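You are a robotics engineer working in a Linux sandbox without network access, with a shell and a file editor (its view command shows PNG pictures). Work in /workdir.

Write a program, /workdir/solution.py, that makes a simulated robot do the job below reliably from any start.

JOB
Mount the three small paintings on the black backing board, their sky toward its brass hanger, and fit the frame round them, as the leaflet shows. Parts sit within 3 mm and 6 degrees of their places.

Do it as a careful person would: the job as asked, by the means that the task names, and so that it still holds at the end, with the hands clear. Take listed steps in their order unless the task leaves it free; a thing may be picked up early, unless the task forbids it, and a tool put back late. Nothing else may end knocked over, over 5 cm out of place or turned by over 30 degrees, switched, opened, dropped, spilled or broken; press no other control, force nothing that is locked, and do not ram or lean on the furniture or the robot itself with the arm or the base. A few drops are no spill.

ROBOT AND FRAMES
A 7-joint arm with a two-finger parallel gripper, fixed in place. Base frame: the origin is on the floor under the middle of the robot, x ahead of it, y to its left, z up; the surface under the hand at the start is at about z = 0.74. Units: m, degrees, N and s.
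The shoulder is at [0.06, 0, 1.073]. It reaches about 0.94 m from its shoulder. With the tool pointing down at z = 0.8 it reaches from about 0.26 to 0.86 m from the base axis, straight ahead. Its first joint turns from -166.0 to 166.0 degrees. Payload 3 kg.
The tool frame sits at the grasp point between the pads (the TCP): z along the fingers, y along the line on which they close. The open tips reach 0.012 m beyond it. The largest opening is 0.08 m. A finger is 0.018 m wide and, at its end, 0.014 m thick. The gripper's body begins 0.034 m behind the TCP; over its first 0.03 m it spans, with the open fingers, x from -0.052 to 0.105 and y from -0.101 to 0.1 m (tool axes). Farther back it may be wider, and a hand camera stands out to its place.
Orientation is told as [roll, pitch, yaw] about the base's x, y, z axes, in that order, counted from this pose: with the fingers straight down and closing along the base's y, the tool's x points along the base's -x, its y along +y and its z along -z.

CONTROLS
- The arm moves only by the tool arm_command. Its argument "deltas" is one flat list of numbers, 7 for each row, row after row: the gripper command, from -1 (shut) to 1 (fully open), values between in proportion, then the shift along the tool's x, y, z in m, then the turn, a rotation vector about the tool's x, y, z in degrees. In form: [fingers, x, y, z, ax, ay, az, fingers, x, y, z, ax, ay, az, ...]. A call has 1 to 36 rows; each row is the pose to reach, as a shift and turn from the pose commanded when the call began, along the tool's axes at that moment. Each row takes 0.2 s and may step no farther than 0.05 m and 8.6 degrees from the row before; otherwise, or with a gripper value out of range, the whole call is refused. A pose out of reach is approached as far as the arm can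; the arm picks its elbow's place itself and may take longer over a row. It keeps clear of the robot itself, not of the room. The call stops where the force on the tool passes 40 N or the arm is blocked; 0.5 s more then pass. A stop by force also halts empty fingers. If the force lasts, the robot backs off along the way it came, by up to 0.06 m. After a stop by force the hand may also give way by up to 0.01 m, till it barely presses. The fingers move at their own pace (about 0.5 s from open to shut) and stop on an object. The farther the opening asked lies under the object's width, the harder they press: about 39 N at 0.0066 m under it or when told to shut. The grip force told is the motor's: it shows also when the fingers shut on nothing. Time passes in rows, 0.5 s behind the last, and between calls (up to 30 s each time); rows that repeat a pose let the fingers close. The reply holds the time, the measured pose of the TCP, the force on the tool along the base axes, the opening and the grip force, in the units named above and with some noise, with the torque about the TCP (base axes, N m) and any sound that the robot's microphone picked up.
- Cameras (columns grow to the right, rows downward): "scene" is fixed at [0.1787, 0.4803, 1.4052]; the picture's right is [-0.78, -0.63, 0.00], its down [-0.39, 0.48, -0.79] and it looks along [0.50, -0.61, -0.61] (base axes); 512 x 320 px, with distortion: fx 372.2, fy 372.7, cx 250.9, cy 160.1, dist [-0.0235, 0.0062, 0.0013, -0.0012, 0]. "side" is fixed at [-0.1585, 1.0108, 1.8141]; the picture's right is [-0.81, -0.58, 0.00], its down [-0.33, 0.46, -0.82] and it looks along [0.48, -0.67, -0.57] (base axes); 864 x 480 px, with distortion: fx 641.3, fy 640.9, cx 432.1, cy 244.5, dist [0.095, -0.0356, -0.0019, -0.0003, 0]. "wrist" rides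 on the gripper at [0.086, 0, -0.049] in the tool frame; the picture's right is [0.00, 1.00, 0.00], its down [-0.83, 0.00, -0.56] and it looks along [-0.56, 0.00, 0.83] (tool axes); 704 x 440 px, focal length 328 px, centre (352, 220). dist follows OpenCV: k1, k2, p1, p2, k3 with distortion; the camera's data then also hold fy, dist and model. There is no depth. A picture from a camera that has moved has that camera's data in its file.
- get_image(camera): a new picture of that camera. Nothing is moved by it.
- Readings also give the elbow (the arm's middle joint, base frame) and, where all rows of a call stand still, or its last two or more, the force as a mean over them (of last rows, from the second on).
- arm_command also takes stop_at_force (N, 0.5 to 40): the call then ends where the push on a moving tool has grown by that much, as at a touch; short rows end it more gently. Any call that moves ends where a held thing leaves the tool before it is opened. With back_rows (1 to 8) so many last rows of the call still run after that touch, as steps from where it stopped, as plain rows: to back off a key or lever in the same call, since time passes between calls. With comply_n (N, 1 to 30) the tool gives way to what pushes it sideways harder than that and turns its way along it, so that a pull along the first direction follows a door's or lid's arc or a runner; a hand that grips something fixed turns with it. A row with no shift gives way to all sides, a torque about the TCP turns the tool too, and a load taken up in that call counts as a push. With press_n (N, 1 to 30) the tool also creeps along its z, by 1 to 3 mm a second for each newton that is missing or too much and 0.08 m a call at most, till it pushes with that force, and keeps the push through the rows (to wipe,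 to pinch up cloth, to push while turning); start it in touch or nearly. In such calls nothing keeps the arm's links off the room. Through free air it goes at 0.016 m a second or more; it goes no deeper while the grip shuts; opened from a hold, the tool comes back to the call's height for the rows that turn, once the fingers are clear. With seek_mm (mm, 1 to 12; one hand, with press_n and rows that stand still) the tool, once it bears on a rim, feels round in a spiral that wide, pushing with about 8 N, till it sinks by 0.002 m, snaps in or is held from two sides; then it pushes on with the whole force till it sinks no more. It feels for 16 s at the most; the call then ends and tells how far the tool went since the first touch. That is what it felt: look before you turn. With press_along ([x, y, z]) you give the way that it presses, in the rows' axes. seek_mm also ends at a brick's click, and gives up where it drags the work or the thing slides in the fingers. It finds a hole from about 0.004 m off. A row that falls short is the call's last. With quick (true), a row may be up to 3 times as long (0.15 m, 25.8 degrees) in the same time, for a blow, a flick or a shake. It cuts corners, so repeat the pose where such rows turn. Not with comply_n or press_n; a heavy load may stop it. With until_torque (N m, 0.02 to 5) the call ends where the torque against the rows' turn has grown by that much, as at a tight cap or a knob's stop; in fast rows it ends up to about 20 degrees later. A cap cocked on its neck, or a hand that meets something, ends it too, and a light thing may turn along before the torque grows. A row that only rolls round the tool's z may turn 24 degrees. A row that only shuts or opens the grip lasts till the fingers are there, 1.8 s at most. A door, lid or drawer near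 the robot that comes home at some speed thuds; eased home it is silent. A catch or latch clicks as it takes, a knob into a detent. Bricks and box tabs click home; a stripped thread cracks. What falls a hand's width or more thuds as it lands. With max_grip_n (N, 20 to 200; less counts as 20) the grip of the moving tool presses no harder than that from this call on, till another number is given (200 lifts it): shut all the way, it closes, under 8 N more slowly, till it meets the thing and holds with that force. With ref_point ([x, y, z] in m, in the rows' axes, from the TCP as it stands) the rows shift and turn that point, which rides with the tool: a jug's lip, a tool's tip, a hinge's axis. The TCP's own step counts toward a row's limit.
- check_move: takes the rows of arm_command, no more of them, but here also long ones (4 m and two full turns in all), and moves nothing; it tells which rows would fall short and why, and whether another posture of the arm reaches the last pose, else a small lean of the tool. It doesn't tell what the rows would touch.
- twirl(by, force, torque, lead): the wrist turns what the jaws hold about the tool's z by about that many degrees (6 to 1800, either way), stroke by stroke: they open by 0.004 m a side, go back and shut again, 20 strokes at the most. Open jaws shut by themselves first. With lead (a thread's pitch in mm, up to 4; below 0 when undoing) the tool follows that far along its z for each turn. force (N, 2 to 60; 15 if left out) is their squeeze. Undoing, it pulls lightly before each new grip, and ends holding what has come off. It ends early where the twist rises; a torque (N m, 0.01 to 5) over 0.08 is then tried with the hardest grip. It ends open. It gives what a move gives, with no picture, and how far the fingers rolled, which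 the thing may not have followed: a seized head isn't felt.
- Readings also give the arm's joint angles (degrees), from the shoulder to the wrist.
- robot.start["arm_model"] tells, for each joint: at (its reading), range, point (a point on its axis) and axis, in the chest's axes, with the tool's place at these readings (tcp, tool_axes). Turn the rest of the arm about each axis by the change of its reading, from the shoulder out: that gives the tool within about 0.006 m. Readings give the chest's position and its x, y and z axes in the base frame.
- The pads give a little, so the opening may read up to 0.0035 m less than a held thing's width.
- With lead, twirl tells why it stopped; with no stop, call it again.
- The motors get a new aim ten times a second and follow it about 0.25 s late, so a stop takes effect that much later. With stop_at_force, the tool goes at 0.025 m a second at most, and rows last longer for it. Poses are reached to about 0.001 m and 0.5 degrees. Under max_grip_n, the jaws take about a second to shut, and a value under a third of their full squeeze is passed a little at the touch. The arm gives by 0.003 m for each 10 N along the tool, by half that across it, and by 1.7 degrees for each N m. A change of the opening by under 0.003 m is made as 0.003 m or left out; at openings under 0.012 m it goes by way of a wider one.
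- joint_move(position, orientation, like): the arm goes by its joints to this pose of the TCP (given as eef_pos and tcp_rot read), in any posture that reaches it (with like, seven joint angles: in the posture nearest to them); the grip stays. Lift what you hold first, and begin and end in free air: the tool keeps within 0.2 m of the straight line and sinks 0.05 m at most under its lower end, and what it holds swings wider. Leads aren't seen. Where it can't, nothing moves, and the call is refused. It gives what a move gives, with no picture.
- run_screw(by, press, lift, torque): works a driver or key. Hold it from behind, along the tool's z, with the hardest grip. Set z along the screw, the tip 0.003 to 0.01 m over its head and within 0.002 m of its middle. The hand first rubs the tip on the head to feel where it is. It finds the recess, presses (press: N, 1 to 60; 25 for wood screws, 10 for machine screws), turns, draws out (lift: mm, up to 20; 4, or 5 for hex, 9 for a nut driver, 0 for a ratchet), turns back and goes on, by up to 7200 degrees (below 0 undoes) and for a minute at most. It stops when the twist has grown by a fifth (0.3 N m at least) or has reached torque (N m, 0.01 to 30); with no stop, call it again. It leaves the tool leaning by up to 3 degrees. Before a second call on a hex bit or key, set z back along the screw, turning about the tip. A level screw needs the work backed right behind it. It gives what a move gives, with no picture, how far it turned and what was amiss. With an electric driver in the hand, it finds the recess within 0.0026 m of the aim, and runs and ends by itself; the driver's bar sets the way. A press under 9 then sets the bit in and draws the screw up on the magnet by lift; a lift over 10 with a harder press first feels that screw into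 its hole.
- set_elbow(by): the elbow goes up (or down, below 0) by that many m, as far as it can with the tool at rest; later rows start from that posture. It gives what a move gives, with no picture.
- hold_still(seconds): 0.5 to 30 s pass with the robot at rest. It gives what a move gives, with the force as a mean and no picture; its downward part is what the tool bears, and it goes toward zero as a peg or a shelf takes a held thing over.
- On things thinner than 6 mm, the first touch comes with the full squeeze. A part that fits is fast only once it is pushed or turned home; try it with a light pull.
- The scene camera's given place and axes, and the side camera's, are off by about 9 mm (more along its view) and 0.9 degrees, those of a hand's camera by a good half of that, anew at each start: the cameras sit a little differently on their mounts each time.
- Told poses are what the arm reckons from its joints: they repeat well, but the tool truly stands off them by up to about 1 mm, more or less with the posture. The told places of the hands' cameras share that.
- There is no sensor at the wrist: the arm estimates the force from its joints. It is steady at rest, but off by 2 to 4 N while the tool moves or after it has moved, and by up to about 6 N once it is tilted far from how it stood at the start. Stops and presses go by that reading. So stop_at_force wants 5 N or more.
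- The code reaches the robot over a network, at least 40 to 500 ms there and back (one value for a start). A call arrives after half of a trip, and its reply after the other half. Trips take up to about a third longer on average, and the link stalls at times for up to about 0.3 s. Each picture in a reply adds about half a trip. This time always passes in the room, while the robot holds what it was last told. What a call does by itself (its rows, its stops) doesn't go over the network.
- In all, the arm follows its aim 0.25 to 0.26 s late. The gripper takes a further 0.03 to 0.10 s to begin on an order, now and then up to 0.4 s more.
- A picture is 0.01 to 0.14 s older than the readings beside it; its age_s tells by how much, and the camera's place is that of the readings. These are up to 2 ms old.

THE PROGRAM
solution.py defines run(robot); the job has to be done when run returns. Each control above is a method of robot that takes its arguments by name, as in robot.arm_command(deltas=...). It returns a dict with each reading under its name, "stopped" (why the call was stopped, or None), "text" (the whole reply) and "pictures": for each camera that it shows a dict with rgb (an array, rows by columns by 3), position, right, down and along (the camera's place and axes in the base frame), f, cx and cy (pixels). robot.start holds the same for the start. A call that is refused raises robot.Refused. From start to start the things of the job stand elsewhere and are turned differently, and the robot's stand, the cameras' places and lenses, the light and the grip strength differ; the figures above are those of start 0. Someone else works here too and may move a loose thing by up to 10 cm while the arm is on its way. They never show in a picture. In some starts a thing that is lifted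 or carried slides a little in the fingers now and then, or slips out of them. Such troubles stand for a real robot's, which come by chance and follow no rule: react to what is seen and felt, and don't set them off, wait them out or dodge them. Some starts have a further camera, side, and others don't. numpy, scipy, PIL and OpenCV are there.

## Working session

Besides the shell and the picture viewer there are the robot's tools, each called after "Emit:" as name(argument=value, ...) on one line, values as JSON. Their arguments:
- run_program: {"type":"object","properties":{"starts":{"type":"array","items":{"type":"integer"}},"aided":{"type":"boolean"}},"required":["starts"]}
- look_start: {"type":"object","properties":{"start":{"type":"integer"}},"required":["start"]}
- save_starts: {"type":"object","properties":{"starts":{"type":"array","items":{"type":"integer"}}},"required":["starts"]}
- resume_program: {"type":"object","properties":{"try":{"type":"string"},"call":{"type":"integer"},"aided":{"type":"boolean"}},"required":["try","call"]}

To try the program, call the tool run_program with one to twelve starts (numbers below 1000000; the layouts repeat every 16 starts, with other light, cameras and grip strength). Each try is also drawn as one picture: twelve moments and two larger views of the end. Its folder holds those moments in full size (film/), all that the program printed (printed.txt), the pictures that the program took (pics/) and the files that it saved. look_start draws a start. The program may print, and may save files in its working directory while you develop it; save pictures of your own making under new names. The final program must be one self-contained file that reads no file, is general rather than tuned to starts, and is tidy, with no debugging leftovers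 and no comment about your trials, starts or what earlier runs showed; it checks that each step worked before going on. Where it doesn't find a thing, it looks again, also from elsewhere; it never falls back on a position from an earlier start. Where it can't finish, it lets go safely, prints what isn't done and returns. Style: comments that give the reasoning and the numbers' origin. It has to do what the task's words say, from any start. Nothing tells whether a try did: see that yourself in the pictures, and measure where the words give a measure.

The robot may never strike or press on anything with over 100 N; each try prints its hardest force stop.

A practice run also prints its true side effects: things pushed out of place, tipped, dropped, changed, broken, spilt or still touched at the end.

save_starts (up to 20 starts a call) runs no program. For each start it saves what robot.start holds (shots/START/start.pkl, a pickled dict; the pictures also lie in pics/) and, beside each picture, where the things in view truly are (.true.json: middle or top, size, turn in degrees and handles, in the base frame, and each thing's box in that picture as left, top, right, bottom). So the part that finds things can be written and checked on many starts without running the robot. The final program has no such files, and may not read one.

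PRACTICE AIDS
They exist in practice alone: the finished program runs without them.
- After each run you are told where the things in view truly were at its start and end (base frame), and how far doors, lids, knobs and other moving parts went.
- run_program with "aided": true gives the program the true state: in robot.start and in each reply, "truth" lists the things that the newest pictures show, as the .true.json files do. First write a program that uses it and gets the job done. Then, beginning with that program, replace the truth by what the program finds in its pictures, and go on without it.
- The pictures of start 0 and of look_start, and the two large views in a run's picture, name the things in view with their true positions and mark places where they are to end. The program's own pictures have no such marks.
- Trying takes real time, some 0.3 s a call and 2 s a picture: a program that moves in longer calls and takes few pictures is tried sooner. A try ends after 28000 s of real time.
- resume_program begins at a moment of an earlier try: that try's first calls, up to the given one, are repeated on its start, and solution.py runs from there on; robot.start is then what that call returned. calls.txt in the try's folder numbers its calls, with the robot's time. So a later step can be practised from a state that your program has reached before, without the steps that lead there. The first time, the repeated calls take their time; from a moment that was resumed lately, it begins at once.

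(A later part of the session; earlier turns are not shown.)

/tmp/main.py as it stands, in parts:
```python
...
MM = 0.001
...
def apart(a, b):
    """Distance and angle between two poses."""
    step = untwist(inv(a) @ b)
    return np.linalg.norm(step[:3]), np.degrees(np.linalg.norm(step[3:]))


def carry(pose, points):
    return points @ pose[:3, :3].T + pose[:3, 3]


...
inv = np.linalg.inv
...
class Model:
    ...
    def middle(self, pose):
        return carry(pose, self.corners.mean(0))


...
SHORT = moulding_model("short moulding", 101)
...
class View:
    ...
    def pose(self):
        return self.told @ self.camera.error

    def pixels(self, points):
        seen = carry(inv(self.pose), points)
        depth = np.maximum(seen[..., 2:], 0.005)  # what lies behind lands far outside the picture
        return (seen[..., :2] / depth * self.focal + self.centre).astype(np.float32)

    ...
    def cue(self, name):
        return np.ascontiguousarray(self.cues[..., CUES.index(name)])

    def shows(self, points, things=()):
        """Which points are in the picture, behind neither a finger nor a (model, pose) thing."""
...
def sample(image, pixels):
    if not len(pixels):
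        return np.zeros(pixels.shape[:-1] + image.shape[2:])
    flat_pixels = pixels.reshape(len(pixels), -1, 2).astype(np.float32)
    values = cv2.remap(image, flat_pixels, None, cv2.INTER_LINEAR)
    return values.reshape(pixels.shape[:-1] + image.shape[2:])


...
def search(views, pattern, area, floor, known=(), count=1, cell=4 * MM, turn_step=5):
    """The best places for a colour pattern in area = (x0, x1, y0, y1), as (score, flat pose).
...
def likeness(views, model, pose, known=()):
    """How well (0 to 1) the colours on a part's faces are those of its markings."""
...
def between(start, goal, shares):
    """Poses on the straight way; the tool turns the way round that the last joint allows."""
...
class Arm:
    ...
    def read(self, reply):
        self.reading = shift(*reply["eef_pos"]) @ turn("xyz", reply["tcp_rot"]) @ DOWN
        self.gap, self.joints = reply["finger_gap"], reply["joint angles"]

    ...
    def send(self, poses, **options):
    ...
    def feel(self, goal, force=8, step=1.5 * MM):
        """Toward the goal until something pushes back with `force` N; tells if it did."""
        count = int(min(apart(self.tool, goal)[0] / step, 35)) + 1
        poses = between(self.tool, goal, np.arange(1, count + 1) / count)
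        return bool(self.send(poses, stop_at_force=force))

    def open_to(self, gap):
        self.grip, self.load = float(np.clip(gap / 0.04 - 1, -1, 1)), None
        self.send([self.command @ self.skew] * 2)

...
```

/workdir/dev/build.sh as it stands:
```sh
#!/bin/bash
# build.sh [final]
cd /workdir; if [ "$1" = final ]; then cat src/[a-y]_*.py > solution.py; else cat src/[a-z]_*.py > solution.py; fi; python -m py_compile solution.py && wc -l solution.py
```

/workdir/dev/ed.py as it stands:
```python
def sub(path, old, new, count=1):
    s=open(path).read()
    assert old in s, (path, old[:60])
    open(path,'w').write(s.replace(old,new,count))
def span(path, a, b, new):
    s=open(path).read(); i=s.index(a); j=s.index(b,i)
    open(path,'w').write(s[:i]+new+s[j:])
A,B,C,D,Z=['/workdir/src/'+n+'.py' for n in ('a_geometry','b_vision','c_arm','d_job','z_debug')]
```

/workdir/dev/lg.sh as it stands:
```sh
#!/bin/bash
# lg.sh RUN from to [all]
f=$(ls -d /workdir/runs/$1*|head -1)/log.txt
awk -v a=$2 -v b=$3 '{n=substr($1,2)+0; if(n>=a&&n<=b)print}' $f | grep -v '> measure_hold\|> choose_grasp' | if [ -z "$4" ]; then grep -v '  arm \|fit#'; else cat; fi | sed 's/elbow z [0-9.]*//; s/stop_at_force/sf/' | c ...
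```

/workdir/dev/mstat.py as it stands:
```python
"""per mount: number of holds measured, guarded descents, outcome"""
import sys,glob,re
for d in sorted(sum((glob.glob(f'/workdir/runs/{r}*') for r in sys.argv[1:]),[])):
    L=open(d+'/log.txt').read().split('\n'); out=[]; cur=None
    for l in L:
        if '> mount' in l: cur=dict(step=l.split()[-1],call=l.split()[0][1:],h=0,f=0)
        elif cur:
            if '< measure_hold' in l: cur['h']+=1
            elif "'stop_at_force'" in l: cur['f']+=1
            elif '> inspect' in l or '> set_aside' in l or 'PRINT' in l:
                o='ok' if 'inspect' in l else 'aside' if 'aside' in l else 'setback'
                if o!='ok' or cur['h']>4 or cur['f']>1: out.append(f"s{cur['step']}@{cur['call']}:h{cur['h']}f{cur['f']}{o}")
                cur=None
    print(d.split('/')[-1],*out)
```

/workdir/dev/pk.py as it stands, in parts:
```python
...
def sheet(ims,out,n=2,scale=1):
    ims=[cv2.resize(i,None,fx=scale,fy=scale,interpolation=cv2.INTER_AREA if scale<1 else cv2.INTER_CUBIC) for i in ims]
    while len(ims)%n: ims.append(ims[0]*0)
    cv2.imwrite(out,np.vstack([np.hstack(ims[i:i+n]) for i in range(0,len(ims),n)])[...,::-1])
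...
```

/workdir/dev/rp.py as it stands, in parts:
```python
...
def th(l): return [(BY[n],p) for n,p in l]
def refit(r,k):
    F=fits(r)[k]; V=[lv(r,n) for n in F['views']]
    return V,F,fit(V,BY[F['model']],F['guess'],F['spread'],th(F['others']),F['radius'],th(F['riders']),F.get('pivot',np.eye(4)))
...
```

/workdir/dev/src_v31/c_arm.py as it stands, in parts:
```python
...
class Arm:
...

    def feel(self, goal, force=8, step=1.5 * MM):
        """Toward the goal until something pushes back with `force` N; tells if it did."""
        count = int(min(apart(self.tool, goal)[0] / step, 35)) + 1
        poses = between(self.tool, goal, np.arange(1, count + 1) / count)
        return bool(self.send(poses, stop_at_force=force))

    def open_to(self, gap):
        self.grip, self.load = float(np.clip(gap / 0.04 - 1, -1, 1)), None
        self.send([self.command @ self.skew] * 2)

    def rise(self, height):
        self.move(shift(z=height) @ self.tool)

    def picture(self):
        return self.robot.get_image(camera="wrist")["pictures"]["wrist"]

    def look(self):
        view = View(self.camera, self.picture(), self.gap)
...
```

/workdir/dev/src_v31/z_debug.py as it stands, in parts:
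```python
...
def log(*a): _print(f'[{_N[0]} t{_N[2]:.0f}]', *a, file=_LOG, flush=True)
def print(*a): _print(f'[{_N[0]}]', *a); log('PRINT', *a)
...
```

```bash
cd /workdir && W=175 dev/lg.sh 030_start76 21 28 all | grep -v 'fit#' ; echo; W=175 dev/lg.sh 030_start76 44 51 all | grep -v 'fit#'; echo;  W=175 dev/lg.sh 030_start76 68 77 all | grep -v 'fit#'; echo;  W=175 dev/lg.sh 030_start76 121 128 all | grep -v 'fit#'; grep -c "slipped" runs/03[01]*/printed.txt | grep -v ':0' | tr '\n' ' '
```

```text
[21 t63] < examine (598.2,-351.3,746.0) y-172.9 t0.1 roll 0
[21 t63] > take lighthouse painting
[22 t63] < choose_grasp cost 0.4 [ 8.   0.  15.5] [  0.   0. 180.] gap 0.0620
[23 t67]   arm 11  [0.5904, -0.3526, 0.8118] [0.1, -0.1, 7.3] F [0.3, -0.4, -0.1] gap 0.08   j3 -8 
[25 t69]   arm 2  [0.5904, -0.3526, 0.8117] [0.1, 0.0, 7.3] F [0.3, -0.4, -0.1] gap 0.0621   j3 -8 
[26 t70]   arm 3  [0.5898, -0.3521, 0.7836] [0.1, 0.0, 7.3] F [0.4, -1.1, 0.3] gap 0.0621   j3 -7 
[27 t72]   arm 8 {'sf': 8} [0.5897, -0.3523, 0.7834] [0.4, -0.1, 7.3] F [0.4, -0.8, 0.4] gap 0.0621 stopped in row 3: the force on the tool changed by as much as was asked; th
[27 t72] PRINT Setback: the fingers met something beside the lighthouse painting.
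[28 t73]   arm 2  [0.5898, -0.3523, 0.7834] [0.3, -0.1, 7.3] F [0.2, -0.7, 0.5] gap 0.0659   j3 -7 

[44 t108] < choose_grasp cost 3.1 [ 0.   0.  18.5] [ -0.  -0. -90.] gap 0.0800
[45 t116]   arm 27  [0.5984, -0.3517, 0.8135] [-0.2, 0.2, 96.4] F [0.6, -0.4, -0.1] gap 0.08   j3 12 
[47 t118]   arm 2  [0.5984, -0.3518, 0.8136] [-0.2, 0.2, 96.3] F [0.6, -0.3, 0.0] gap 0.08   j3 12 
[48 t120]   arm 3  [0.5988, -0.3506, 0.7858] [-0.3, 0.2, 96.8] F [0.7, 0.1, 0.5] gap 0.08   j3 11 
[49 t122]   arm 8 {'sf': 8} [0.5991, -0.3507, 0.7642] [-0.3, 0.2, 96.8] F [0.8, -0.9, 0.2] gap 0.08   j3 11 
[50 t123]   arm 2  [0.5992, -0.3509, 0.7643] [0.1, 0.1, 97.0] F [0.8, -0.4, -0.8] gap 0.0694   j3 11 
[51 t125]   arm 5  [0.5991, -0.3509, 0.8081] [0.0, 0.2, 97.0] F [-0.4, 0.1, -1.5] gap 0.0115 stopped in row 5: the held thing left the tool; the commanded pose is now the meas
[51 t125] PRINT Setback: the lighthouse painting slipped out of the fingers.

[68 t164] < choose_grasp cost 3.1 [ 0.   0.  18.5] [ -0.  -0. -90.] gap 0.0800
[69 t172]   arm 27  [0.5976, -0.3507, 0.8141] [-0.1, 0.2, 96.9] F [0.4, -1.1, -0.6] gap 0.08   j3 18 
[71 t174]   arm 2  [0.5976, -0.3507, 0.8142] [-0.1, 0.2, 96.9] F [0.3, -1.2, -0.6] gap 0.08   j3 18 
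[72 t175]   arm 3  [0.5982, -0.3502, 0.786] [-0.4, -0.3, 97.4] F [-0.2, -0.5, 1.3] gap 0.08   j3 17 
[73 t178]   arm 8 {'sf': 8} [0.5986, -0.3497, 0.764] [-0.4, -0.3, 97.4] F [0.3, -0.1, 1.5] gap 0.08   j3 16 
[74 t179]   arm 2  [0.5986, -0.3499, 0.7641] [-0.4, -0.2, 97.4] F [0.3, -0.2, 1.5] gap 0.0694   j3 16 
[75 t181]   arm 5  [0.5989, -0.35, 0.8081] [-0.4, -0.3, 97.4] F [0.4, -0.9, -1.5] gap 0.0694   j3 18 
[76 t181] < measure_hold [ 0.7 -0.9 18.4] [ -0.    0.4 -89.9] part (598.9,-351.1,789.9) y-172.6 t0.5
[76 t181] > mount 0
[77 t187]   arm 22  [0.6473, -0.0039, 0.8088] [-0.3, -0.1, 179.9] F [1.4, 0.5, 0.5] gap 0.0179 stopped in row 22: the held thing left the tool; the commanded pose is now the m
[77 t187] PRINT Setback: the lighthouse painting slipped out of the fingers.

[121 t295] < choose_grasp cost 0.5 [ 8.   0.  15.5] [  0.   0. 180.] gap 0.0620
[122 t300]   arm 17  [0.5449, -0.0087, 0.8046] [-0.3, -0.6, 75.6] F [0.9, -0.4, -0.1] gap 0.08   j3 33 
[124 t302]   arm 2  [0.5449, -0.0086, 0.8047] [-0.3, -0.6, 75.5] F [0.9, -0.4, 0.0] gap 0.0621   j3 33 
[125 t303]   arm 3  [0.5456, -0.0084, 0.7765] [0.2, -0.7, 75.6] F [1.3, -0.8, 0.6] gap 0.0621   j3 28 
[126 t306]   arm 8 {'sf': 8} [0.5458, -0.0084, 0.7545] [0.2, -0.7, 75.5] F [0.9, -0.5, 1.1] gap 0.0621   j3 25 
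[127 t307]   arm 2  [0.5458, -0.0086, 0.7547] [0.2, -0.7, 75.4] F [0.1, -0.5, 1.2] gap 0.0496   j3 25 
[128 t309]   arm 5  [0.5457, -0.0092, 0.8051] [0.2, -0.6, 75.4] F [0.5, -1.1, -1.1] gap 0.001 stopped in row 5: the held thing left the tool; the commanded pose is now the mea
[128 t309] PRINT Setback: the lighthouse painting slipped out of the fingers.
runs/030_start63/printed.txt:1 runs/030_start67/printed.txt:2 runs/030_start69/printed.txt:1 runs/030_start76/printed.txt:3 runs/031_start1011/printed.txt:3 runs/031_start3015/printed.txt:1 runs/031_start3022/printed.txt:1 
```

```bash
cd /workdir && cat > /tmp/s.py <<'E'
import glob,re,numpy as np,collections
rows=[]
for d in sorted(glob.glob('runs/03[01]*')):
    L=open(d+'/log.txt').read().split('\n'); ctx=''; prev=None
    for i,l in enumerate(L):
        m=re.search(r'\] > (\w+) ?(\d)?',l)
        if m and m[1] in('take','mount','lay_down','tip_over'): ctx=m[1]+(m[2] or '')
        m=re.search(r'^\[(\d+).*arm (\d+) (\{.*\})? ?\[(.*?)\] \[.*?\] F \[(.*?)\] gap \S+ (stopped in row (\d+))?',l)
        if not m: continue
        p=np.array(eval(m[4]))*1e3; F=np.array(eval(m[5]))
        if m[3] and m[6] and 'force' in l.split('stopped')[1][:40]:
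            rows.append((ctx,d[9:],int(m[1]),f'row {m[7]}/{m[2]}',round(float(np.linalg.norm(p-prev[0])),1),round(float(np.linalg.norm(F-prev[1])),1),round(float(F[2]-prev[1][2]),1)))
        prev=(p,F)
print(len(rows),collections.Counter(r[0] for r in rows))
for r in sorted(rows): print(*r)
E
python /tmp/s.py | head -90; grep -m1 -h "stopped in row 3" runs/030_start76/log.txt | cut -c100-500
```

```text
53 Counter({'lay_down': 10, 'mount1': 10, 'mount0': 9, 'mount2': 7, 'mount5': 6, 'mount4': 5, 'mount6': 4, 'take': 1, 'mount3': 1})
lay_down start1010 203 row 11/11 19.5 1.7 1.5
lay_down start1011 90 row 12/12 20.5 1.6 1.6
lay_down start2003 124 row 12/12 18.6 1.2 0.3
lay_down start2003 182 row 12/12 18.7 2.6 2.6
lay_down start3010 230 row 12/12 20.3 2.3 2.2
lay_down start3015 66 row 12/12 20.3 1.1 0.8
lay_down start63 105 row 12/12 19.9 2.2 -0.6
lay_down start69 231 row 12/12 19.0 3.6 3.3
lay_down start71 64 row 12/12 20.2 2.3 1.2
lay_down start77 240 row 12/12 20.2 2.9 1.1
mount0 start1010 36 row 5/9 5.1 0.7 0.0
mount0 start1014 38 row 9/9 9.8 0.7 0.0
mount0 start3022 39 row 6/9 6.2 1.1 0.9
mount0 start64 36 row 7/9 5.9 2.0 -0.2
mount0 start64 44 row 9/9 10.5 1.2 0.6
mount0 start66 38 row 9/9 10.6 1.4 -0.5
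mount0 start69 54 row 9/9 6.6 1.4 -0.6
mount0 start70 36 row 9/9 10.6 1.4 0.8
mount0 start77 38 row 9/9 10.4 2.5 2.2
mount1 start1010 72 row 8/9 6.3 1.1 -0.7
mount1 start3010 64 row 7/9 4.7 2.2 0.2
mount1 start3015 88 row 8/8 10.2 2.1 1.9
mount1 start3020 81 row 9/9 10.6 3.0 2.7
mount1 start3022 75 row 9/9 5.5 1.9 -1.8
mount1 start3022 83 row 9/9 9.4 2.9 2.8
mount1 start64 72 row 8/8 9.3 3.1 2.3
mount1 start66 66 row 9/9 10.3 1.1 -0.6
mount1 start71 86 row 8/9 6.4 1.7 -1.4
mount1 start71 94 row 8/8 10.1 0.4 -0.2
mount2 start1010 110 row 9/9 10.4 1.3 0.4
mount2 start1011 165 row 8/9 5.5 1.4 0.2
mount2 start2003 94 row 9/9 6.3 2.0 0.8
mount2 start2003 104 row 8/9 5.3 1.9 -0.8
mount2 start63 97 row 6/9 2.6 0.4 0.0
mount2 start64 101 row 8/8 9.2 1.6 -0.3
mount2 start65 93 row 9/9 9.8 4.6 3.0
mount3 start3020 142 row 9/9 9.9 3.9 3.7
mount4 start2008 165 row 8/9 7.1 2.7 1.6
mount4 start2015 151 row 9/9 10.4 1.7 1.5
mount4 start3010 160 row 9/9 10.1 3.3 0.2
mount4 start63 209 row 9/9 10.8 2.1 2.0
mount4 start70 176 row 9/9 10.5 1.6 1.4
mount5 start3020 200 row 8/8 9.4 2.5 -0.4
mount5 start3022 220 row 9/9 10.5 1.0 0.7
mount5 start65 197 row 9/9 11.5 3.6 3.5
mount5 start66 183 row 9/9 9.9 1.5 1.4
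mount5 start66 193 row 9/9 9.5 3.1 0.7
mount5 start67 232 row 9/9 11.2 3.2 2.4
mount6 start1010 256 row 9/9 11.1 1.8 1.7
mount6 start2003 299 row 6/9 1.7 0.7 0.2
mount6 start2003 309 row 6/9 2.1 1.1 0.8
mount6 start66 222 row 9/9 10.3 2.3 1.2
take start76 27 row 3/8 0.3 0.3 0.1
 gap 0.0621 stopped in row 3: the force on the tool changed by as much as was asked; the commanded pose now lies on the row's line, as far along as the tool got elbow z 1.2619 j3 -7 
```

```bash
cd /workdir && export PYTHONPATH=$PYTHONPATH:dev && python - <<'E'
from ed import *
span(C,'''    def feel(self, goal, force=8, step=1.5 * MM):''','''    def open_to(self, gap):''','''    def feel(self, goal, force=8, step=1.5 * MM):
        """Toward the goal until something pushes back with `force` N; tells if it did.

        The force is reckoned from the joints and can jump as they break loose, so a stop right at
        the outset counts only if it comes twice.
        """
        for _ in range(2):
            start = self.tool
            count = int(min(apart(start, goal)[0] / step, 35)) + 1
            if not self.send(between(start, goal, np.arange(1, count + 1) / count),
                             stop_at_force=force):
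                return False
            if apart(start, self.tool)[0] > MM:
                break
        return True

''')
E
awk 'length>100{print FILENAME": "FNR}' src/[a-y]*.py; dev/build.sh && rm -rf dev/src_v32 && cp -r src dev/src_v32
```

```text
1583 solution.py
```

Emit:
run_program(starts=[4000,4001,4002,4003,4004,4005,4006,4007,4008,4009,4010,4015])

```text
start 4000: the program ran to its end; ended at 374 s after 218 calls; force stops 0; side effects: none; picture: runs/032_start4000/film.png
truly, at the start (base frame, m): backing board middle [0.61, -0.13, 0.749], turned -90.0 degrees; lighthouse painting middle [0.544, -0.489, 0.754], turned -50.0 degrees; sunset painting middle [0.725, 0.195, 0.754], turned -96.0 degrees; sailing boat painting middle [0.612, 0.172, 0.754], turned 142.0 degrees; long frame moulding middle [0.635, 0.085, 0.759], turned 0.0 degrees; long frame moulding middle [0.635, -0.345, 0.759], turned 0.0 degrees; short frame moulding middle [0.69, -0.455, 0.759], turned 0.0 degrees; short frame moulding middle [0.517, 0.168, 0.759], turned 121.0 degrees; painting parts board middle [0.64, 0.15, 0.749], turned -90.0 degrees
truly, at the end (base frame, m): backing board middle [0.611, -0.13, 0.749], turned -90.0 degrees; lighthouse painting middle [0.6, -0.054, 0.757], turned -90.0 degrees; sunset painting middle [0.6, -0.129, 0.757], turned -90.0 degrees; sailing boat painting middle [0.6, -0.205, 0.757], turned -90.0 degrees; long frame moulding middle [0.641, -0.129, 0.762], turned 90.0 degrees; long frame moulding middle [0.559, -0.13, 0.762], turned -90.0 degrees; short frame moulding middle [0.6, -0.256, 0.762], turned 0.0 degrees; short frame moulding middle [0.599, -0.002, 0.762], turned -180.0 degrees; painting parts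 board middle [0.64, 0.15, 0.749], turned -90.0 degrees
[218] Done: the paintings and the frame sit in their places.
[218] time 374 cpu 19

start 4001: the program ran to its end; ended at 581 s after 330 calls; force stops 0; side effects: none; picture: runs/032_start4001/film.png
truly, at the start (base frame, m): backing board middle [0.601, -0.144, 0.749], turned -90.0 degrees; lighthouse painting middle [0.588, -0.428, 0.754], turned -120.0 degrees; sunset painting middle [0.725, 0.195, 0.754], turned -96.0 degrees; sailing boat painting middle [0.522, 0.234, 0.754], turned 153.0 degrees; long frame moulding middle [0.497, 0.064, 0.759], turned 168.0 degrees; long frame moulding middle [0.635, -0.345, 0.759], turned 0.0 degrees; short frame moulding middle [0.69, -0.455, 0.759], turned 0.0 degrees; short frame moulding middle [0.485, 0.16, 0.759], turned -1.0 degrees; painting parts board middle [0.64, 0.15, 0.749], turned -90.0 degrees
truly, at the end (base frame, m): backing board middle [0.601, -0.145, 0.749], turned -89.0 degrees; lighthouse painting middle [0.59, -0.068, 0.757], turned -89.0 degrees; sunset painting middle [0.59, -0.144, 0.757], turned -89.0 degrees; sailing boat painting middle [0.59, -0.221, 0.757], turned -90.0 degrees; long frame moulding middle [0.549, -0.145, 0.762], turned -89.0 degrees; long frame moulding middle [0.631, -0.144, 0.762], turned 91.0 degrees; short frame moulding middle [0.591, -0.272, 0.762], turned 0.0 degrees; short frame moulding middle [0.589, -0.018, 0.762], turned -179.0 degrees; painting parts board middle [0.64, 0.144, 0.749], turned -90.0 degrees
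[85] Setback: the sailing boat painting slipped out of the fingers.
[168] Setback: the long moulding slipped out of the fingers.
[289] Setback: the short moulding slipped out of the fingers.
[330] Done: the paintings and the frame sit in their places.
[330] time 581 cpu 42

start 4002: the program ran to its end; ended at 371 s after 222 calls; force stops 0; side effects: none; picture: runs/032_start4002/film.png
truly, at the start (base frame, m): backing board middle [0.61, -0.03, 0.749], turned -90.0 degrees; lighthouse painting middle [0.531, -0.341, 0.754], turned 153.0 degrees; sunset painting middle [0.704, 0.29, 0.754], turned -93.0 degrees; sailing boat painting middle [0.596, 0.239, 0.754], turned -164.0 degrees; long frame moulding middle [0.501, 0.146, 0.759], turned 0.0 degrees; long frame moulding middle [0.635, -0.245, 0.759], turned 0.0 degrees; short frame moulding middle [0.69, -0.355, 0.759], turned 0.0 degrees; short frame moulding middle [0.521, 0.32, 0.759], turned 31.0 degrees; moulding parts board middle [0.64, -0.31, 0.749], turned -90.0 degrees
truly, at the end (base frame, m): backing board middle [0.611, -0.03, 0.749], turned -90.0 degrees; lighthouse painting middle [0.6, 0.045, 0.757], turned -90.0 degrees; sunset painting middle [0.6, -0.03, 0.757], turned -89.0 degrees; sailing boat painting middle [0.6, -0.106, 0.757], turned -90.0 degrees; long frame moulding middle [0.559, -0.031, 0.762], turned -90.0 degrees; long frame moulding middle [0.641, -0.03, 0.762], turned 90.0 degrees; short frame moulding middle [0.6, -0.158, 0.762], turned 0.0 degrees; short frame moulding middle [0.6, 0.097, 0.762], turned -180.0 degrees; painting parts board middle [0.621, 0.24, 0.749], turned -87.0 degrees
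[222] Done: the paintings and the frame sit in their places.
[222] time 371 cpu 22

start 4003: the program ran to its end; ended at 359 s after 215 calls; force stops 0; side effects: none; picture: runs/032_start4003/film.png
truly, at the start (base frame, m): backing board middle [0.71, -0.08, 0.749], turned -90.0 degrees; lighthouse painting middle [0.625, -0.415, 0.754], turned 25.0 degrees; sunset painting middle [0.825, 0.245, 0.754], turned -96.0 degrees; sailing boat painting middle [0.704, 0.3, 0.754], turned 62.0 degrees; long frame moulding middle [0.735, 0.135, 0.759], turned 0.0 degrees; long frame moulding middle [0.735, -0.295, 0.759], turned 0.0 degrees; short frame moulding middle [0.79, -0.405, 0.759], turned 0.0 degrees; short frame moulding middle [0.648, 0.174, 0.759], turned 177.0 degrees
truly, at the end (base frame, m): backing board middle [0.711, -0.08, 0.749], turned -90.0 degrees; lighthouse painting middle [0.699, -0.004, 0.757], turned -90.0 degrees; sunset painting middle [0.7, -0.08, 0.757], turned -90.0 degrees; sailing boat painting middle [0.7, -0.156, 0.757], turned -90.0 degrees; long frame moulding middle [0.659, -0.08, 0.762], turned -90.0 degrees; long frame moulding middle [0.741, -0.079, 0.762], turned 91.0 degrees; short frame moulding middle [0.701, -0.207, 0.762], turned 0.0 degrees; short frame moulding middle [0.699, 0.048, 0.762], turned -179.0 degrees
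[215] Done: the paintings and the frame sit in their places.
[215] time 359 cpu 39

start 4004: the program ran to its end; ended at 405 s after 247 calls; force stops 0; side effects: none; picture: runs/032_start4004/film.png
truly, at the start (base frame, m): backing board middle [0.61, -0.13, 0.749], turned -90.0 degrees; lighthouse painting middle [0.582, -0.453, 0.754], turned -81.0 degrees; sunset painting middle [0.711, 0.185, 0.754], turned -97.0 degrees; sailing boat painting middle [0.621, 0.186, 0.754], turned 92.0 degrees; long frame moulding middle [0.62, 0.076, 0.759], turned -1.0 degrees; long frame moulding middle [0.635, -0.345, 0.759], turned 0.0 degrees; short frame moulding middle [0.69, -0.455, 0.759], turned 0.0 degrees; short frame moulding middle [0.541, 0.249, 0.759], turned -51.0 degrees; moulding parts board middle [0.64, -0.41, 0.749], turned -90.0 degrees
truly, at the end (base frame, m): backing board middle [0.61, -0.13, 0.749], turned -90.0 degrees; lighthouse painting middle [0.6, -0.054, 0.757], turned -90.0 degrees; sunset painting middle [0.6, -0.13, 0.757], turned -90.0 degrees; sailing boat painting middle [0.6, -0.207, 0.757], turned -90.0 degrees; long frame moulding middle [0.64, -0.129, 0.762], turned 90.0 degrees; long frame moulding middle [0.559, -0.13, 0.762], turned -90.0 degrees; short frame moulding middle [0.6, -0.257, 0.762], turned 0.0 degrees; short frame moulding middle [0.599, -0.003, 0.762], turned -180.0 degrees; painting parts board middle [0.626, 0.141, 0.749], turned -91.0 degrees
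[59] Setback: the sunset painting slipped out of the fingers.
[247] Done: the paintings and the frame sit in their places.
[247] time 405 cpu 26

start 4005: the program ran to its end; ended at 901 s after 467 calls; force stops 0; side effects: none; picture: runs/032_start4005/film.png
truly, at the start (base frame, m): backing board middle [0.71, -0.18, 0.749], turned -90.0 degrees; lighthouse painting middle [0.67, -0.493, 0.754], turned 81.0 degrees; sunset painting middle [0.811, 0.136, 0.754], turned -98.0 degrees; sailing boat painting middle [0.598, 0.088, 0.754], turned 165.0 degrees; long frame moulding middle [0.717, 0.029, 0.759], turned -2.0 degrees; long frame moulding middle [0.735, -0.395, 0.759], turned 0.0 degrees; short frame moulding middle [0.79, -0.505, 0.759], turned 0.0 degrees; short frame moulding middle [0.63, 0.187, 0.759], turned -144.0 degrees
truly, at the end (base frame, m): backing board middle [0.709, -0.18, 0.749], turned -91.0 degrees; lighthouse painting middle [0.7, -0.105, 0.757], turned -91.0 degrees; sunset painting middle [0.699, -0.18, 0.757], turned -91.0 degrees; sailing boat painting middle [0.697, -0.257, 0.757], turned -91.0 degrees; long frame moulding middle [0.739, -0.181, 0.762], turned 89.0 degrees; long frame moulding middle [0.657, -0.179, 0.762], turned -91.0 degrees; short frame moulding middle [0.696, -0.307, 0.762], turned -1.0 degrees; short frame moulding middle [0.701, -0.053, 0.762], turned 179.0 degrees; painting parts board middle [0.724, 0.094, 0.749], turned -92.0 degrees
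[96] Setback: the sailing boat painting slipped out of the fingers.
[234] Setback: the short moulding has been moved.
[257] Setback: the short moulding slipped out of the fingers.
[289] Setback: the short moulding slipped out of the fingers.
[427] Setback: the short moulding slipped out of the fingers.
[467] Done: the paintings and the frame sit in their places.
[467] time 901 cpu 83

start 4006: the program ran to its end; ended at 513 s after 271 calls; force stops 0; side effects: none; picture: runs/032_start4006/film.png
truly, at the start (base frame, m): backing board middle [0.66, -0.13, 0.749], turned -90.0 degrees; lighthouse painting middle [0.591, -0.522, 0.753], turned -153.0 degrees; sunset painting middle [0.758, 0.181, 0.754], turned -97.0 degrees; sailing boat painting middle [0.668, 0.183, 0.754], turned 92.0 degrees; long frame moulding middle [0.666, 0.073, 0.759], turned -1.0 degrees; long frame moulding middle [0.678, -0.334, 0.759], turned 2.0 degrees; short frame moulding middle [0.737, -0.442, 0.759], turned 2.0 degrees; short frame moulding middle [0.575, 0.245, 0.759], turned 75.0 degrees; moulding parts board middle [0.685, -0.398, 0.749], turned -88.0 degrees
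truly, at the end (base frame, m): backing board middle [0.663, -0.13, 0.749], turned -91.0 degrees; lighthouse painting middle [0.652, -0.053, 0.757], turned -91.0 degrees; sunset painting middle [0.651, -0.13, 0.757], turned -90.0 degrees; sailing boat painting middle [0.651, -0.205, 0.757], turned -91.0 degrees; long frame moulding middle [0.693, -0.13, 0.762], turned 89.0 degrees; long frame moulding middle [0.61, -0.129, 0.762], turned -91.0 degrees; short frame moulding middle [0.65, -0.257, 0.762], turned -1.0 degrees; short frame moulding middle [0.653, -0.002, 0.762], turned 179.0 degrees; painting parts board middle [0.672, 0.137, 0.749], turned -91.0 degrees
[92] Setback: the sailing boat painting has been moved.
[203] Setback: the short moulding slipped out of the fingers.
[271] Done: the paintings and the frame sit in their places.
[271] time 513 cpu 49

start 4007: the program ran to its end; ended at 573 s after 302 calls; force stops 0; side effects: none; picture: runs/032_start4007/film.png
truly, at the start (base frame, m): backing board middle [0.61, 0.17, 0.749], turned -90.0 degrees; lighthouse painting middle [0.584, -0.219, 0.754], turned -176.0 degrees; sunset painting middle [0.714, 0.487, 0.754], turned -93.0 degrees; sailing boat painting middle [0.624, 0.483, 0.754], turned 96.0 degrees; long frame moulding middle [0.628, 0.373, 0.759], turned 3.0 degrees; long frame moulding middle [0.635, -0.045, 0.759], turned 0.0 degrees; short frame moulding middle [0.69, -0.155, 0.759], turned 0.0 degrees; short frame moulding middle [0.535, 0.555, 0.757], turned 46.0 degrees; moulding parts board middle [0.64, -0.11, 0.749], turned -90.0 degrees
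truly, at the end (base frame, m): backing board middle [0.611, 0.17, 0.749], turned -90.0 degrees; lighthouse painting middle [0.6, 0.247, 0.757], turned -90.0 degrees; sunset painting middle [0.599, 0.17, 0.757], turned -90.0 degrees; sailing boat painting middle [0.599, 0.095, 0.757], turned -90.0 degrees; long frame moulding middle [0.641, 0.17, 0.762], turned 90.0 degrees; long frame moulding middle [0.559, 0.17, 0.762], turned -90.0 degrees; short frame moulding middle [0.6, 0.043, 0.762], turned 0.0 degrees; short frame moulding middle [0.601, 0.297, 0.762], turned -180.0 degrees; moulding parts board middle [0.64, -0.11, 0.749], turned -90.0 degrees
[235] Setback: the short moulding does not sit in its place.
[302] Done: the paintings and the frame sit in their places.
[302] time 573 cpu 60

start 4008: the program ran to its end; ended at 447 s after 255 calls; force stops 0; side effects: none; picture: runs/032_start4008/film.png
truly, at the start (base frame, m): backing board middle [0.71, -0.18, 0.749], turned -90.0 degrees; lighthouse painting middle [0.677, -0.508, 0.754], turned -9.0 degrees; sunset painting middle [0.825, 0.145, 0.754], turned -96.0 degrees; sailing boat painting middle [0.708, 0.207, 0.754], turned 144.0 degrees; long frame moulding middle [0.735, 0.035, 0.759], turned 0.0 degrees; long frame moulding middle [0.735, -0.395, 0.759], turned 0.0 degrees; short frame moulding middle [0.79, -0.505, 0.759], turned 0.0 degrees; short frame moulding middle [0.586, 0.12, 0.758], turned 36.0 degrees
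truly, at the end (base frame, m): backing board middle [0.711, -0.181, 0.749], turned -90.0 degrees; lighthouse painting middle [0.7, -0.106, 0.757], turned -90.0 degrees; sunset painting middle [0.7, -0.182, 0.757], turned -90.0 degrees; sailing boat painting middle [0.7, -0.258, 0.757], turned -90.0 degrees; long frame moulding middle [0.741, -0.181, 0.762], turned 90.0 degrees; long frame moulding middle [0.659, -0.181, 0.762], turned -90.0 degrees; short frame moulding middle [0.7, -0.308, 0.762], turned 0.0 degrees; short frame moulding middle [0.7, -0.054, 0.762], turned -180.0 degrees; painting parts board middle [0.74, 0.1, 0.749], turned -90.0 degrees
[255] Done: the paintings and the frame sit in their places.
[255] time 447 cpu 35

start 4009: the program ran to its end; ended at 403 s after 224 calls; force stops 0; side effects: none; picture: runs/032_start4009/film.png
truly, at the start (base frame, m): backing board middle [0.6, -0.031, 0.749], turned 87.0 degrees; lighthouse painting middle [0.574, -0.401, 0.754], turned -9.0 degrees; sunset painting middle [0.757, 0.294, 0.754], turned -97.0 degrees; sailing boat painting middle [0.667, 0.296, 0.754], turned 92.0 degrees; long frame moulding middle [0.665, 0.186, 0.759], turned -1.0 degrees; long frame moulding middle [0.685, -0.245, 0.759], turned 0.0 degrees; short frame moulding middle [0.656, -0.318, 0.759], turned -177.0 degrees; short frame moulding middle [0.6, 0.331, 0.759], turned 89.0 degrees; painting parts board middle [0.671, 0.251, 0.749], turned -91.0 degrees
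truly, at the end (base frame, m): backing board middle [0.6, -0.031, 0.749], turned 87.0 degrees; lighthouse painting middle [0.607, -0.107, 0.757], turned 87.0 degrees; sunset painting middle [0.612, -0.032, 0.757], turned 87.0 degrees; sailing boat painting middle [0.615, 0.044, 0.757], turned 87.0 degrees; long frame moulding middle [0.57, -0.03, 0.762], turned -93.0 degrees; long frame moulding middle [0.652, -0.034, 0.762], turned 87.0 degrees; short frame moulding middle [0.605, -0.159, 0.762], turned -3.0 degrees; short frame moulding middle [0.618, 0.095, 0.762], turned 177.0 degrees; painting parts board middle [0.672, 0.251, 0.749], turned -91.0 degrees
[224] Done: the paintings and the frame sit in their places.
[224] time 403 cpu 30

start 4010: the program ran to its end; ended at 398 s after 241 calls; force stops 0; side effects: none; picture: runs/032_start4010/film.png
truly, at the start (base frame, m): backing board middle [0.61, 0.17, 0.749], turned -90.0 degrees; lighthouse painting middle [0.578, -0.13, 0.754], turned 69.0 degrees; sunset painting middle [0.711, 0.495, 0.754], turned -96.0 degrees; sailing boat painting middle [0.594, 0.507, 0.754], turned 3.0 degrees; long frame moulding middle [0.487, 0.349, 0.759], turned -5.0 degrees; long frame moulding middle [0.51, -0.021, 0.759], turned -3.0 degrees; short frame moulding middle [0.686, -0.148, 0.759], turned 0.0 degrees; short frame moulding middle [0.496, 0.477, 0.759], turned -34.0 degrees; moulding parts board middle [0.636, -0.103, 0.749], turned -90.0 degrees
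truly, at the end (base frame, m): backing board middle [0.61, 0.17, 0.749], turned -90.0 degrees; lighthouse painting middle [0.599, 0.246, 0.757], turned -90.0 degrees; sunset painting middle [0.6, 0.17, 0.757], turned -90.0 degrees; sailing boat painting middle [0.599, 0.094, 0.757], turned -90.0 degrees; long frame moulding middle [0.558, 0.17, 0.762], turned -90.0 degrees; long frame moulding middle [0.64, 0.17, 0.762], turned 90.0 degrees; short frame moulding middle [0.599, 0.043, 0.762], turned 0.0 degrees; short frame moulding middle [0.599, 0.297, 0.762], turned 180.0 degrees; moulding parts board middle [0.636, -0.103, 0.749], turned -90.0 degrees
[174] Setback: the short moulding slipped out of the fingers.
[241] Done: the paintings and the frame sit in their places.
[241] time 398 cpu 23

start 4015: the program ran to its end; ended at 454 s after 271 calls; force stops 0; side effects: none; picture: runs/032_start4015/film.png
truly, at the start (base frame, m): backing board middle [0.61, -0.08, 0.749], turned -90.0 degrees; lighthouse painting middle [0.502, -0.376, 0.754], turned 3.0 degrees; sunset painting middle [0.713, 0.236, 0.754], turned -96.0 degrees; sailing boat painting middle [0.623, 0.235, 0.754], turned 93.0 degrees; long frame moulding middle [0.624, 0.125, 0.759], turned 0.0 degrees; long frame moulding middle [0.621, -0.292, 0.759], turned 2.0 degrees; short frame moulding middle [0.592, -0.496, 0.75], turned 177.0 degrees; short frame moulding middle [0.52, 0.273, 0.759], turned 172.0 degrees; painting parts board middle [0.629, 0.19, 0.749], turned -90.0 degrees
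truly, at the end (base frame, m): backing board middle [0.61, -0.08, 0.749], turned -90.0 degrees; lighthouse painting middle [0.599, -0.005, 0.757], turned -90.0 degrees; sunset painting middle [0.599, -0.081, 0.757], turned -90.0 degrees; sailing boat painting middle [0.6, -0.157, 0.757], turned -90.0 degrees; long frame moulding middle [0.64, -0.08, 0.762], turned 90.0 degrees; long frame moulding middle [0.558, -0.081, 0.762], turned -90.0 degrees; short frame moulding middle [0.599, -0.208, 0.762], turned 0.0 degrees; short frame moulding middle [0.599, 0.047, 0.762], turned -180.0 degrees; painting parts board middle [0.629, 0.19, 0.749], turned -90.0 degrees
[271] Done: the paintings and the frame sit in their places.
[271] time 454 cpu 31
```

```bash
cd /workdir; python dev/mstat.py 032; W=150 dev/lg.sh 032_start4007 205 250 | cut -c1-150; echo; W=130 dev/lg.sh 032_start4005 225 467 | grep -v 'measure_hold\|> examine\|> take\|lay_down\|> survey\|inspect\|do_step'
```

```text
032_start4000
032_start4001
032_start4002
032_start4003
032_start4004 s3@141:h5f1ok
032_start4005 s1@61:h6f2ok s6@426:h0f0setback
032_start4006 s1@60:h7f2ok s5@202:h0f0setback
032_start4007 s1@58:h0f0aside s4@165:h1f0aside
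032_start4008 s0@30:h7f2ok s6@216:h0f0aside
032_start4009
032_start4010 s5@173:h0f0setback
032_start4015 s0@30:h6f2ok s3@123:h5f1ok
[205 t400] < inspect [0, 1, 2, 3, 4] board (599.6,170.4,740.0) y-90.3 t0.0
[205 t400] > do_step 5
[208 t411]   joint_move [0.0029, 0.0, 1.3951] [0.45, -0.0001, 1.0293]
[208 t411] > examine short moulding
[212 t419] < examine (535.1,553.0,744.6) y46.1 t9.5 roll -7
[212 t419] > take short moulding
[213 t419] < choose_grasp cost 1.1 [ 0.  0. 29.] [0. 0. 0.] gap 0.0320
[221 t431] < measure_hold [-0.1  0.8 28.7] [ 0.1  0.1 -0.2] part (535.7,553.4,794.0) y46.6 t8.9
[221 t431] > mount 5
[223 t438] < measure_hold [-0.2  0.7 28.7] [-0.   0.1 -0.2] part (599.0,301.7,789.7) y179.9 t0.3
[225 t443] < measure_hold [ 0.2  0.8 28.6] [ 0.1  0.2 -0.3] part (600.6,302.6,762.1) y180.0 t0.2
[228 t447] < measure_hold [ 1.8  0.8 28.2] [-0.1  0.2 -0.2] part (601.2,299.1,749.7) y179.4 t0.1
[231 t453] > inspect 5
[235 t464] < inspect [0, 1, 2, 3, 4] board (600.1,170.5,739.8) y-90.2 t0.0
[235 t464] PRINT Setback: the short moulding does not sit in its place.
[236 t466] > inspect 5
[240 t471] < inspect [0, 1, 2, 3, 4] board (600.1,170.5,739.9) y-90.2 t0.0
[240 t471] > do_step 5
[240 t471] > survey short moulding
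[244 t481] < survey short (598.4,297.9,749.0) y179.0 t0.9; short (687.2,-155.5,749.9) y0.2 t1.2
[245 t486] > examine short moulding
[249 t492] < examine (599.5,297.6,749.2) y179.2 t1.1 roll 1
[249 t492] > take short moulding
[250 t492] < choose_grasp cost 0.4 [ 0.  0. 29.] [  0.   0. 180.] gap 0.0320

[228 t399] < examine (789.1,-506.3,746.1) y0.2 t0.5 roll -0
[229 t399] < choose_grasp cost 14.2 [-20.5   0.   24.6] [-44.2  13.5 140.2] gap 0.0490
[234 t417] PRINT Setback: the short moulding has been moved.
[244 t439] < survey short (705.8,-465.9,748.8) y-0.0 t0.5
[249 t452] < examine (706.8,-467.4,745.6) y0.5 t0.8 roll 0
[250 t452] < choose_grasp cost 0.4 [-10.3   0.   29. ] [0. 0. 0.] gap 0.0320
[257 t464] PRINT Setback: the short moulding slipped out of the fingers.
[266 t481] < survey short (702.1,-436.3,758.2) y171.1 t88.7
[271 t492] < examine (702.9,-437.5,755.9) y171.4 t88.6 roll -89
[271 t492] > stand_up short moulding
[275 t501] > free_edges short moulding
[275 t501] < free_edges ['(589.1,-460.8,740.0) y-90.1 t0.0', '(589.1,-440.8,740.0) y-90.1 t0.0', '(589.1,-480.8,740.0) y-90.1 t0.0
[279 t509] < examine (703.1,-437.5,755.8) y171.4 t88.7 roll -89
[280 t509] < choose_grasp cost 0.2 [  0. -13.  13.] [   0.  -127.3  127.3] gap 0.0380
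[289 t528] PRINT Setback: the short moulding slipped out of the fingers.
[298 t544] < survey short (681.2,-440.9,757.5) y159.0 t89.7
[303 t554] < examine (681.7,-442.0,755.4) y159.3 t88.3 roll -88
[303 t554] > stand_up short moulding
[307 t565] > free_edges short moulding
[307 t565] < free_edges ['(589.6,-461.3,740.0) y-90.1 t0.0', '(589.7,-441.3,740.0) y-90.1 t0.0', '(589.6,-481.3,740.0) y-90.1 t0.0
[311 t573] < examine (681.8,-442.0,755.4) y159.2 t87.9 roll -88
[312 t573] < choose_grasp cost 0.4 [  0. -13.  13.] [   0.  -127.3  127.3] gap 0.0380
[330 t604] > tip_over
[341 t635] < examine (612.9,-462.3,772.2) y-90.2 t178.8 roll -179
[341 t635] > stand_up short moulding
[345 t644] > free_edges short moulding
[345 t644] < free_edges ['(594.2,-461.6,740.0) y-90.0 t0.0', '(594.2,-481.6,740.0) y-90.0 t0.0', '(594.1,-441.6,740.0) y-90.0 t0.0
[349 t652] < examine (612.9,-462.1,772.6) y-90.0 t178.8 roll -179
[350 t652] < choose_grasp cost 0.4 [ 0.  0. -3.] [ -0. 180.   0.] gap 0.0320
[368 t686] > tip_over
[379 t717] < examine (623.5,-461.8,756.8) y-90.0 t91.4 roll 91
[379 t717] > stand_up short moulding
[383 t726] > free_edges short moulding
[383 t726] < free_edges ['(599.4,-462.1,740.0) y-89.9 t0.0', '(599.4,-442.1,740.0) y-89.9 t0.0', '(599.4,-482.1,740.0) y-89.9 t0.0
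[387 t733] < examine (623.3,-461.8,756.8) y-90.0 t91.4 roll 91
[388 t733] < choose_grasp cost 0.5 [ 0. 13. 13.] [ -0.  127.3 127.3] gap 0.0380
[406 t771] > tip_over
[417 t802] < examine (620.0,-463.4,746.0) y-89.8 t1.4 roll 1
[418 t802] < choose_grasp cost 0.4 [ 0.  0. 29.] [  0.   0. 180.] gap 0.0320
[426 t818] > mount 6
[427 t824] PRINT Setback: the short moulding slipped out of the fingers.
[437 t847] < survey short (663.2,-361.5,748.6) y-54.2 t0.9
[442 t860] < examine (664.4,-362.6,745.7) y-54.5 t1.4 roll 1
[443 t860] < choose_grasp cost 0.4 [ 0.  0. 29.] [0. 0. 0.] gap 0.0320
[451 t875] > mount 6
[467 t901] PRINT Done: the paintings and the frame sit in their places.
[467 t901] PRINT time 901 cpu 83
```

```bash
cd /workdir && export PYTHONPATH=$PYTHONPATH:dev && W=150 dev/lg.sh 032_start4007 232 240 all | grep 'fit#' | grep -v 'lighth\|sunset\|sailin'; W=150 dev/lg.sh 032_start4005 308 311 all | grep 'fit#' | tail -12;  W=150 dev/lg.sh 032_start4005 320 331 all | grep 'fit#' | tail -5
```

```text
[235 t464]     fit#1064 backin [233, 235] 0.87 612 (600.1,170.5,739.8) y-90.2 t0.0 d [ 1.2  0.9 -0.2] [-0.   0.   0.1]
[235 t464]     fit#1065 backin [233, 235] 0.87 611 (600.1,170.5,739.8) y-90.2 t0.0 d [ 1.2  0.9 -0.2] [-0.   0.   0.1]
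[235 t464]     fit#1069 long m [233, 235] 0.86 259 (640.9,170.4,749.3) y89.6 t0.6 d [-0.   0.2  0.5] [-0.6  0.1 -0.2]
[235 t464]     fit#1070 long m [233, 235] 0.94 305 (558.8,170.8,748.9) y-90.2 t0.9 d [-0.1 -0.3  0.1] [-0.9 -0.2 -0. ]
[235 t464]     fit#1071 short  [233, 235] 0.89 120 (600.8,296.5,750.2) y178.8 t1.4 d [-0.3  1.   1.4] [ 1.4  0.3 -1.1]
[240 t471]     fit#1072 backin [238, 240] 0.88 616 (600.1,170.5,739.9) y-90.2 t0.0 d [ 0.  -0.  -0.1] [-0.  0.  0.]
[240 t471]     fit#1073 backin [238, 240] 0.88 616 (600.1,170.5,739.8) y-90.2 t0.0 d [ 0.  -0.  -0.2] [-0.  0.  0.]
[240 t471]     fit#1077 long m [238, 240] 0.85 258 (640.9,170.3,749.4) y89.6 t0.6 d [-0.1  0.2  0.6] [-0.6  0.  -0.2]
[240 t471]     fit#1078 long m [238, 240] 0.94 309 (558.7,170.7,748.9) y-90.2 t0.8 d [-0.1 -0.3  0.1] [-0.8 -0.2 -0. ]
[240 t471]     fit#1079 short  [238, 240] 0.87 118 (600.8,296.7,750.0) y178.8 t1.3 d [-0.4  0.8  1.2] [ 1.3  0.3 -1.1]
[311 t573]     fit#1263 short  [309, 311] 0.57 82 (685.7,-444.2,754.9) y-20.8 t84.7 d [ 0.9 -2.2  0.3] [-2.3 -0.6  3. ]
[311 t573]     fit#1264 short  [309, 311] 0.79 99 (672.4,-466.7,756.4) y-20.8 t92.1 d [-0.  -0.2 -0.1] [-0.7  0.  -0. ]
[311 t573]     fit#1265 short  [309, 311] 0.86 99 (681.8,-442.0,755.4) y159.2 t87.9 d [-0.   0.2  0.1] [0.7 0.  0. ]
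[320 t584]     fit#1367 short  [320] 0.79 31 (681.3,-442.3,800.0) y159.0 t88.2 d [ 0.2 -0.2 -0. ] [-0.1  0.  -0. ]
[320 t584]     fit#1368 short  [320] 0.82 32 (681.5,-442.4,800.1) y159.0 t88.1 d [ 0.8 -0.3  0.3] [-0.1  0.  -0.1]
[322 t590]     fit#1369 short  [322] 1.00 39 (568.9,-462.4,799.9) y90.5 t90.2 d [0.3 0.1 0.1] [-0.3 -0.1 -0.4]
[322 t590]     fit#1370 short  [322] 1.00 39 (568.9,-462.4,799.9) y90.5 t90.4 d [-0. -0. -0.] [-0.2 -0.  -0. ]
[322 t590]     fit#1371 short  [322] 1.00 38 (568.8,-462.6,799.8) y90.5 t90.1 d [0.1 0.1 0.1] [-0.2 -0.1 -0.2]
```

```bash
cd /workdir && export PYTHONPATH=$PYTHONPATH:dev && cat > /tmp/m.py <<'E'
from rp import *
V,F,f=refit('032_start4007',1071)
print('likeness',likeness(V,SHORT,f.pose,th(F['others'])),[likeness([v],SHORT,f.pose,th(F['others'])) for v in V])
def marks(v,M,pose,known,sc=4,half=(90,55)):
    im=cv2.resize(v.raw,None,fx=sc,fy=sc,interpolation=cv2.INTER_CUBIC)
    P,N,cues,want=map(np.array,zip(*M.markings)); sight=carry(inv(pose),v.pose[:3,3])-P
    fac=(sight*N).sum(1)>0.2*np.linalg.norm(sight,axis=1); px=v.pixels(carry(pose,P)); sh=fac&v.shows(carry(pose,P),known)
    g=sample(v.cue('gilt'),px)
    for a,s,w,k in zip(px,sh,want,g):
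        if s: cv2.circle(im,tuple(int(x) for x in (a+.5)*sc),4,(255,0,0) if k>.5 else (0,0,255),-1 if w else 1)
    c=(v.pixels(M.middle(pose)[None])[0]*sc).astype(int); im=np.pad(im,((500,500),(500,500),(0,0))); c+=500
    return im[c[1]-half[1]*sc:c[1]+half[1]*sc,c[0]-half[0]*sc:c[0]+half[0]*sc]
ims=[marks(v,SHORT,f.pose,th(F['others']),3,(110,80)) for v in V]
V,F,f=refit('032_start4005',1265)
print('likeness',likeness(V,SHORT,f.pose,th(F['others'])))
ims+=[marks(v,SHORT,f.pose,th(F['others']),3,(110,80)) for v in V]
sheet(ims,'/tmp/a.png',2,1)
E
python /tmp/m.py
```

```text
likeness 0.6852975588084923 [np.float64(0.9993807990621362), np.float64(0.6855810994489325)]Traceback (most recent call last):
  File "/tmp/m.py", line 14, in <module>
    V,F,f=refit('032_start4005',1265)
          ~~~~~^^^^^^^^^^^^^^^^^^^^^^
  File "/workdir/dev/rp.py", line 12, in refit
    return V,F,fit(V,BY[F['model']],F['guess'],F['spread'],th(F['others']),F['radius'],th(F['riders']),F.get('pivot',np.eye(4)))
                                                           ~~^^^^^^^^^^^^^
  File "/workdir/dev/rp.py", line 9, in th
    def th(l): return [(BY[n],p) for n,p in l]
                        ~~^^^
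KeyError: 'leaflet'
```

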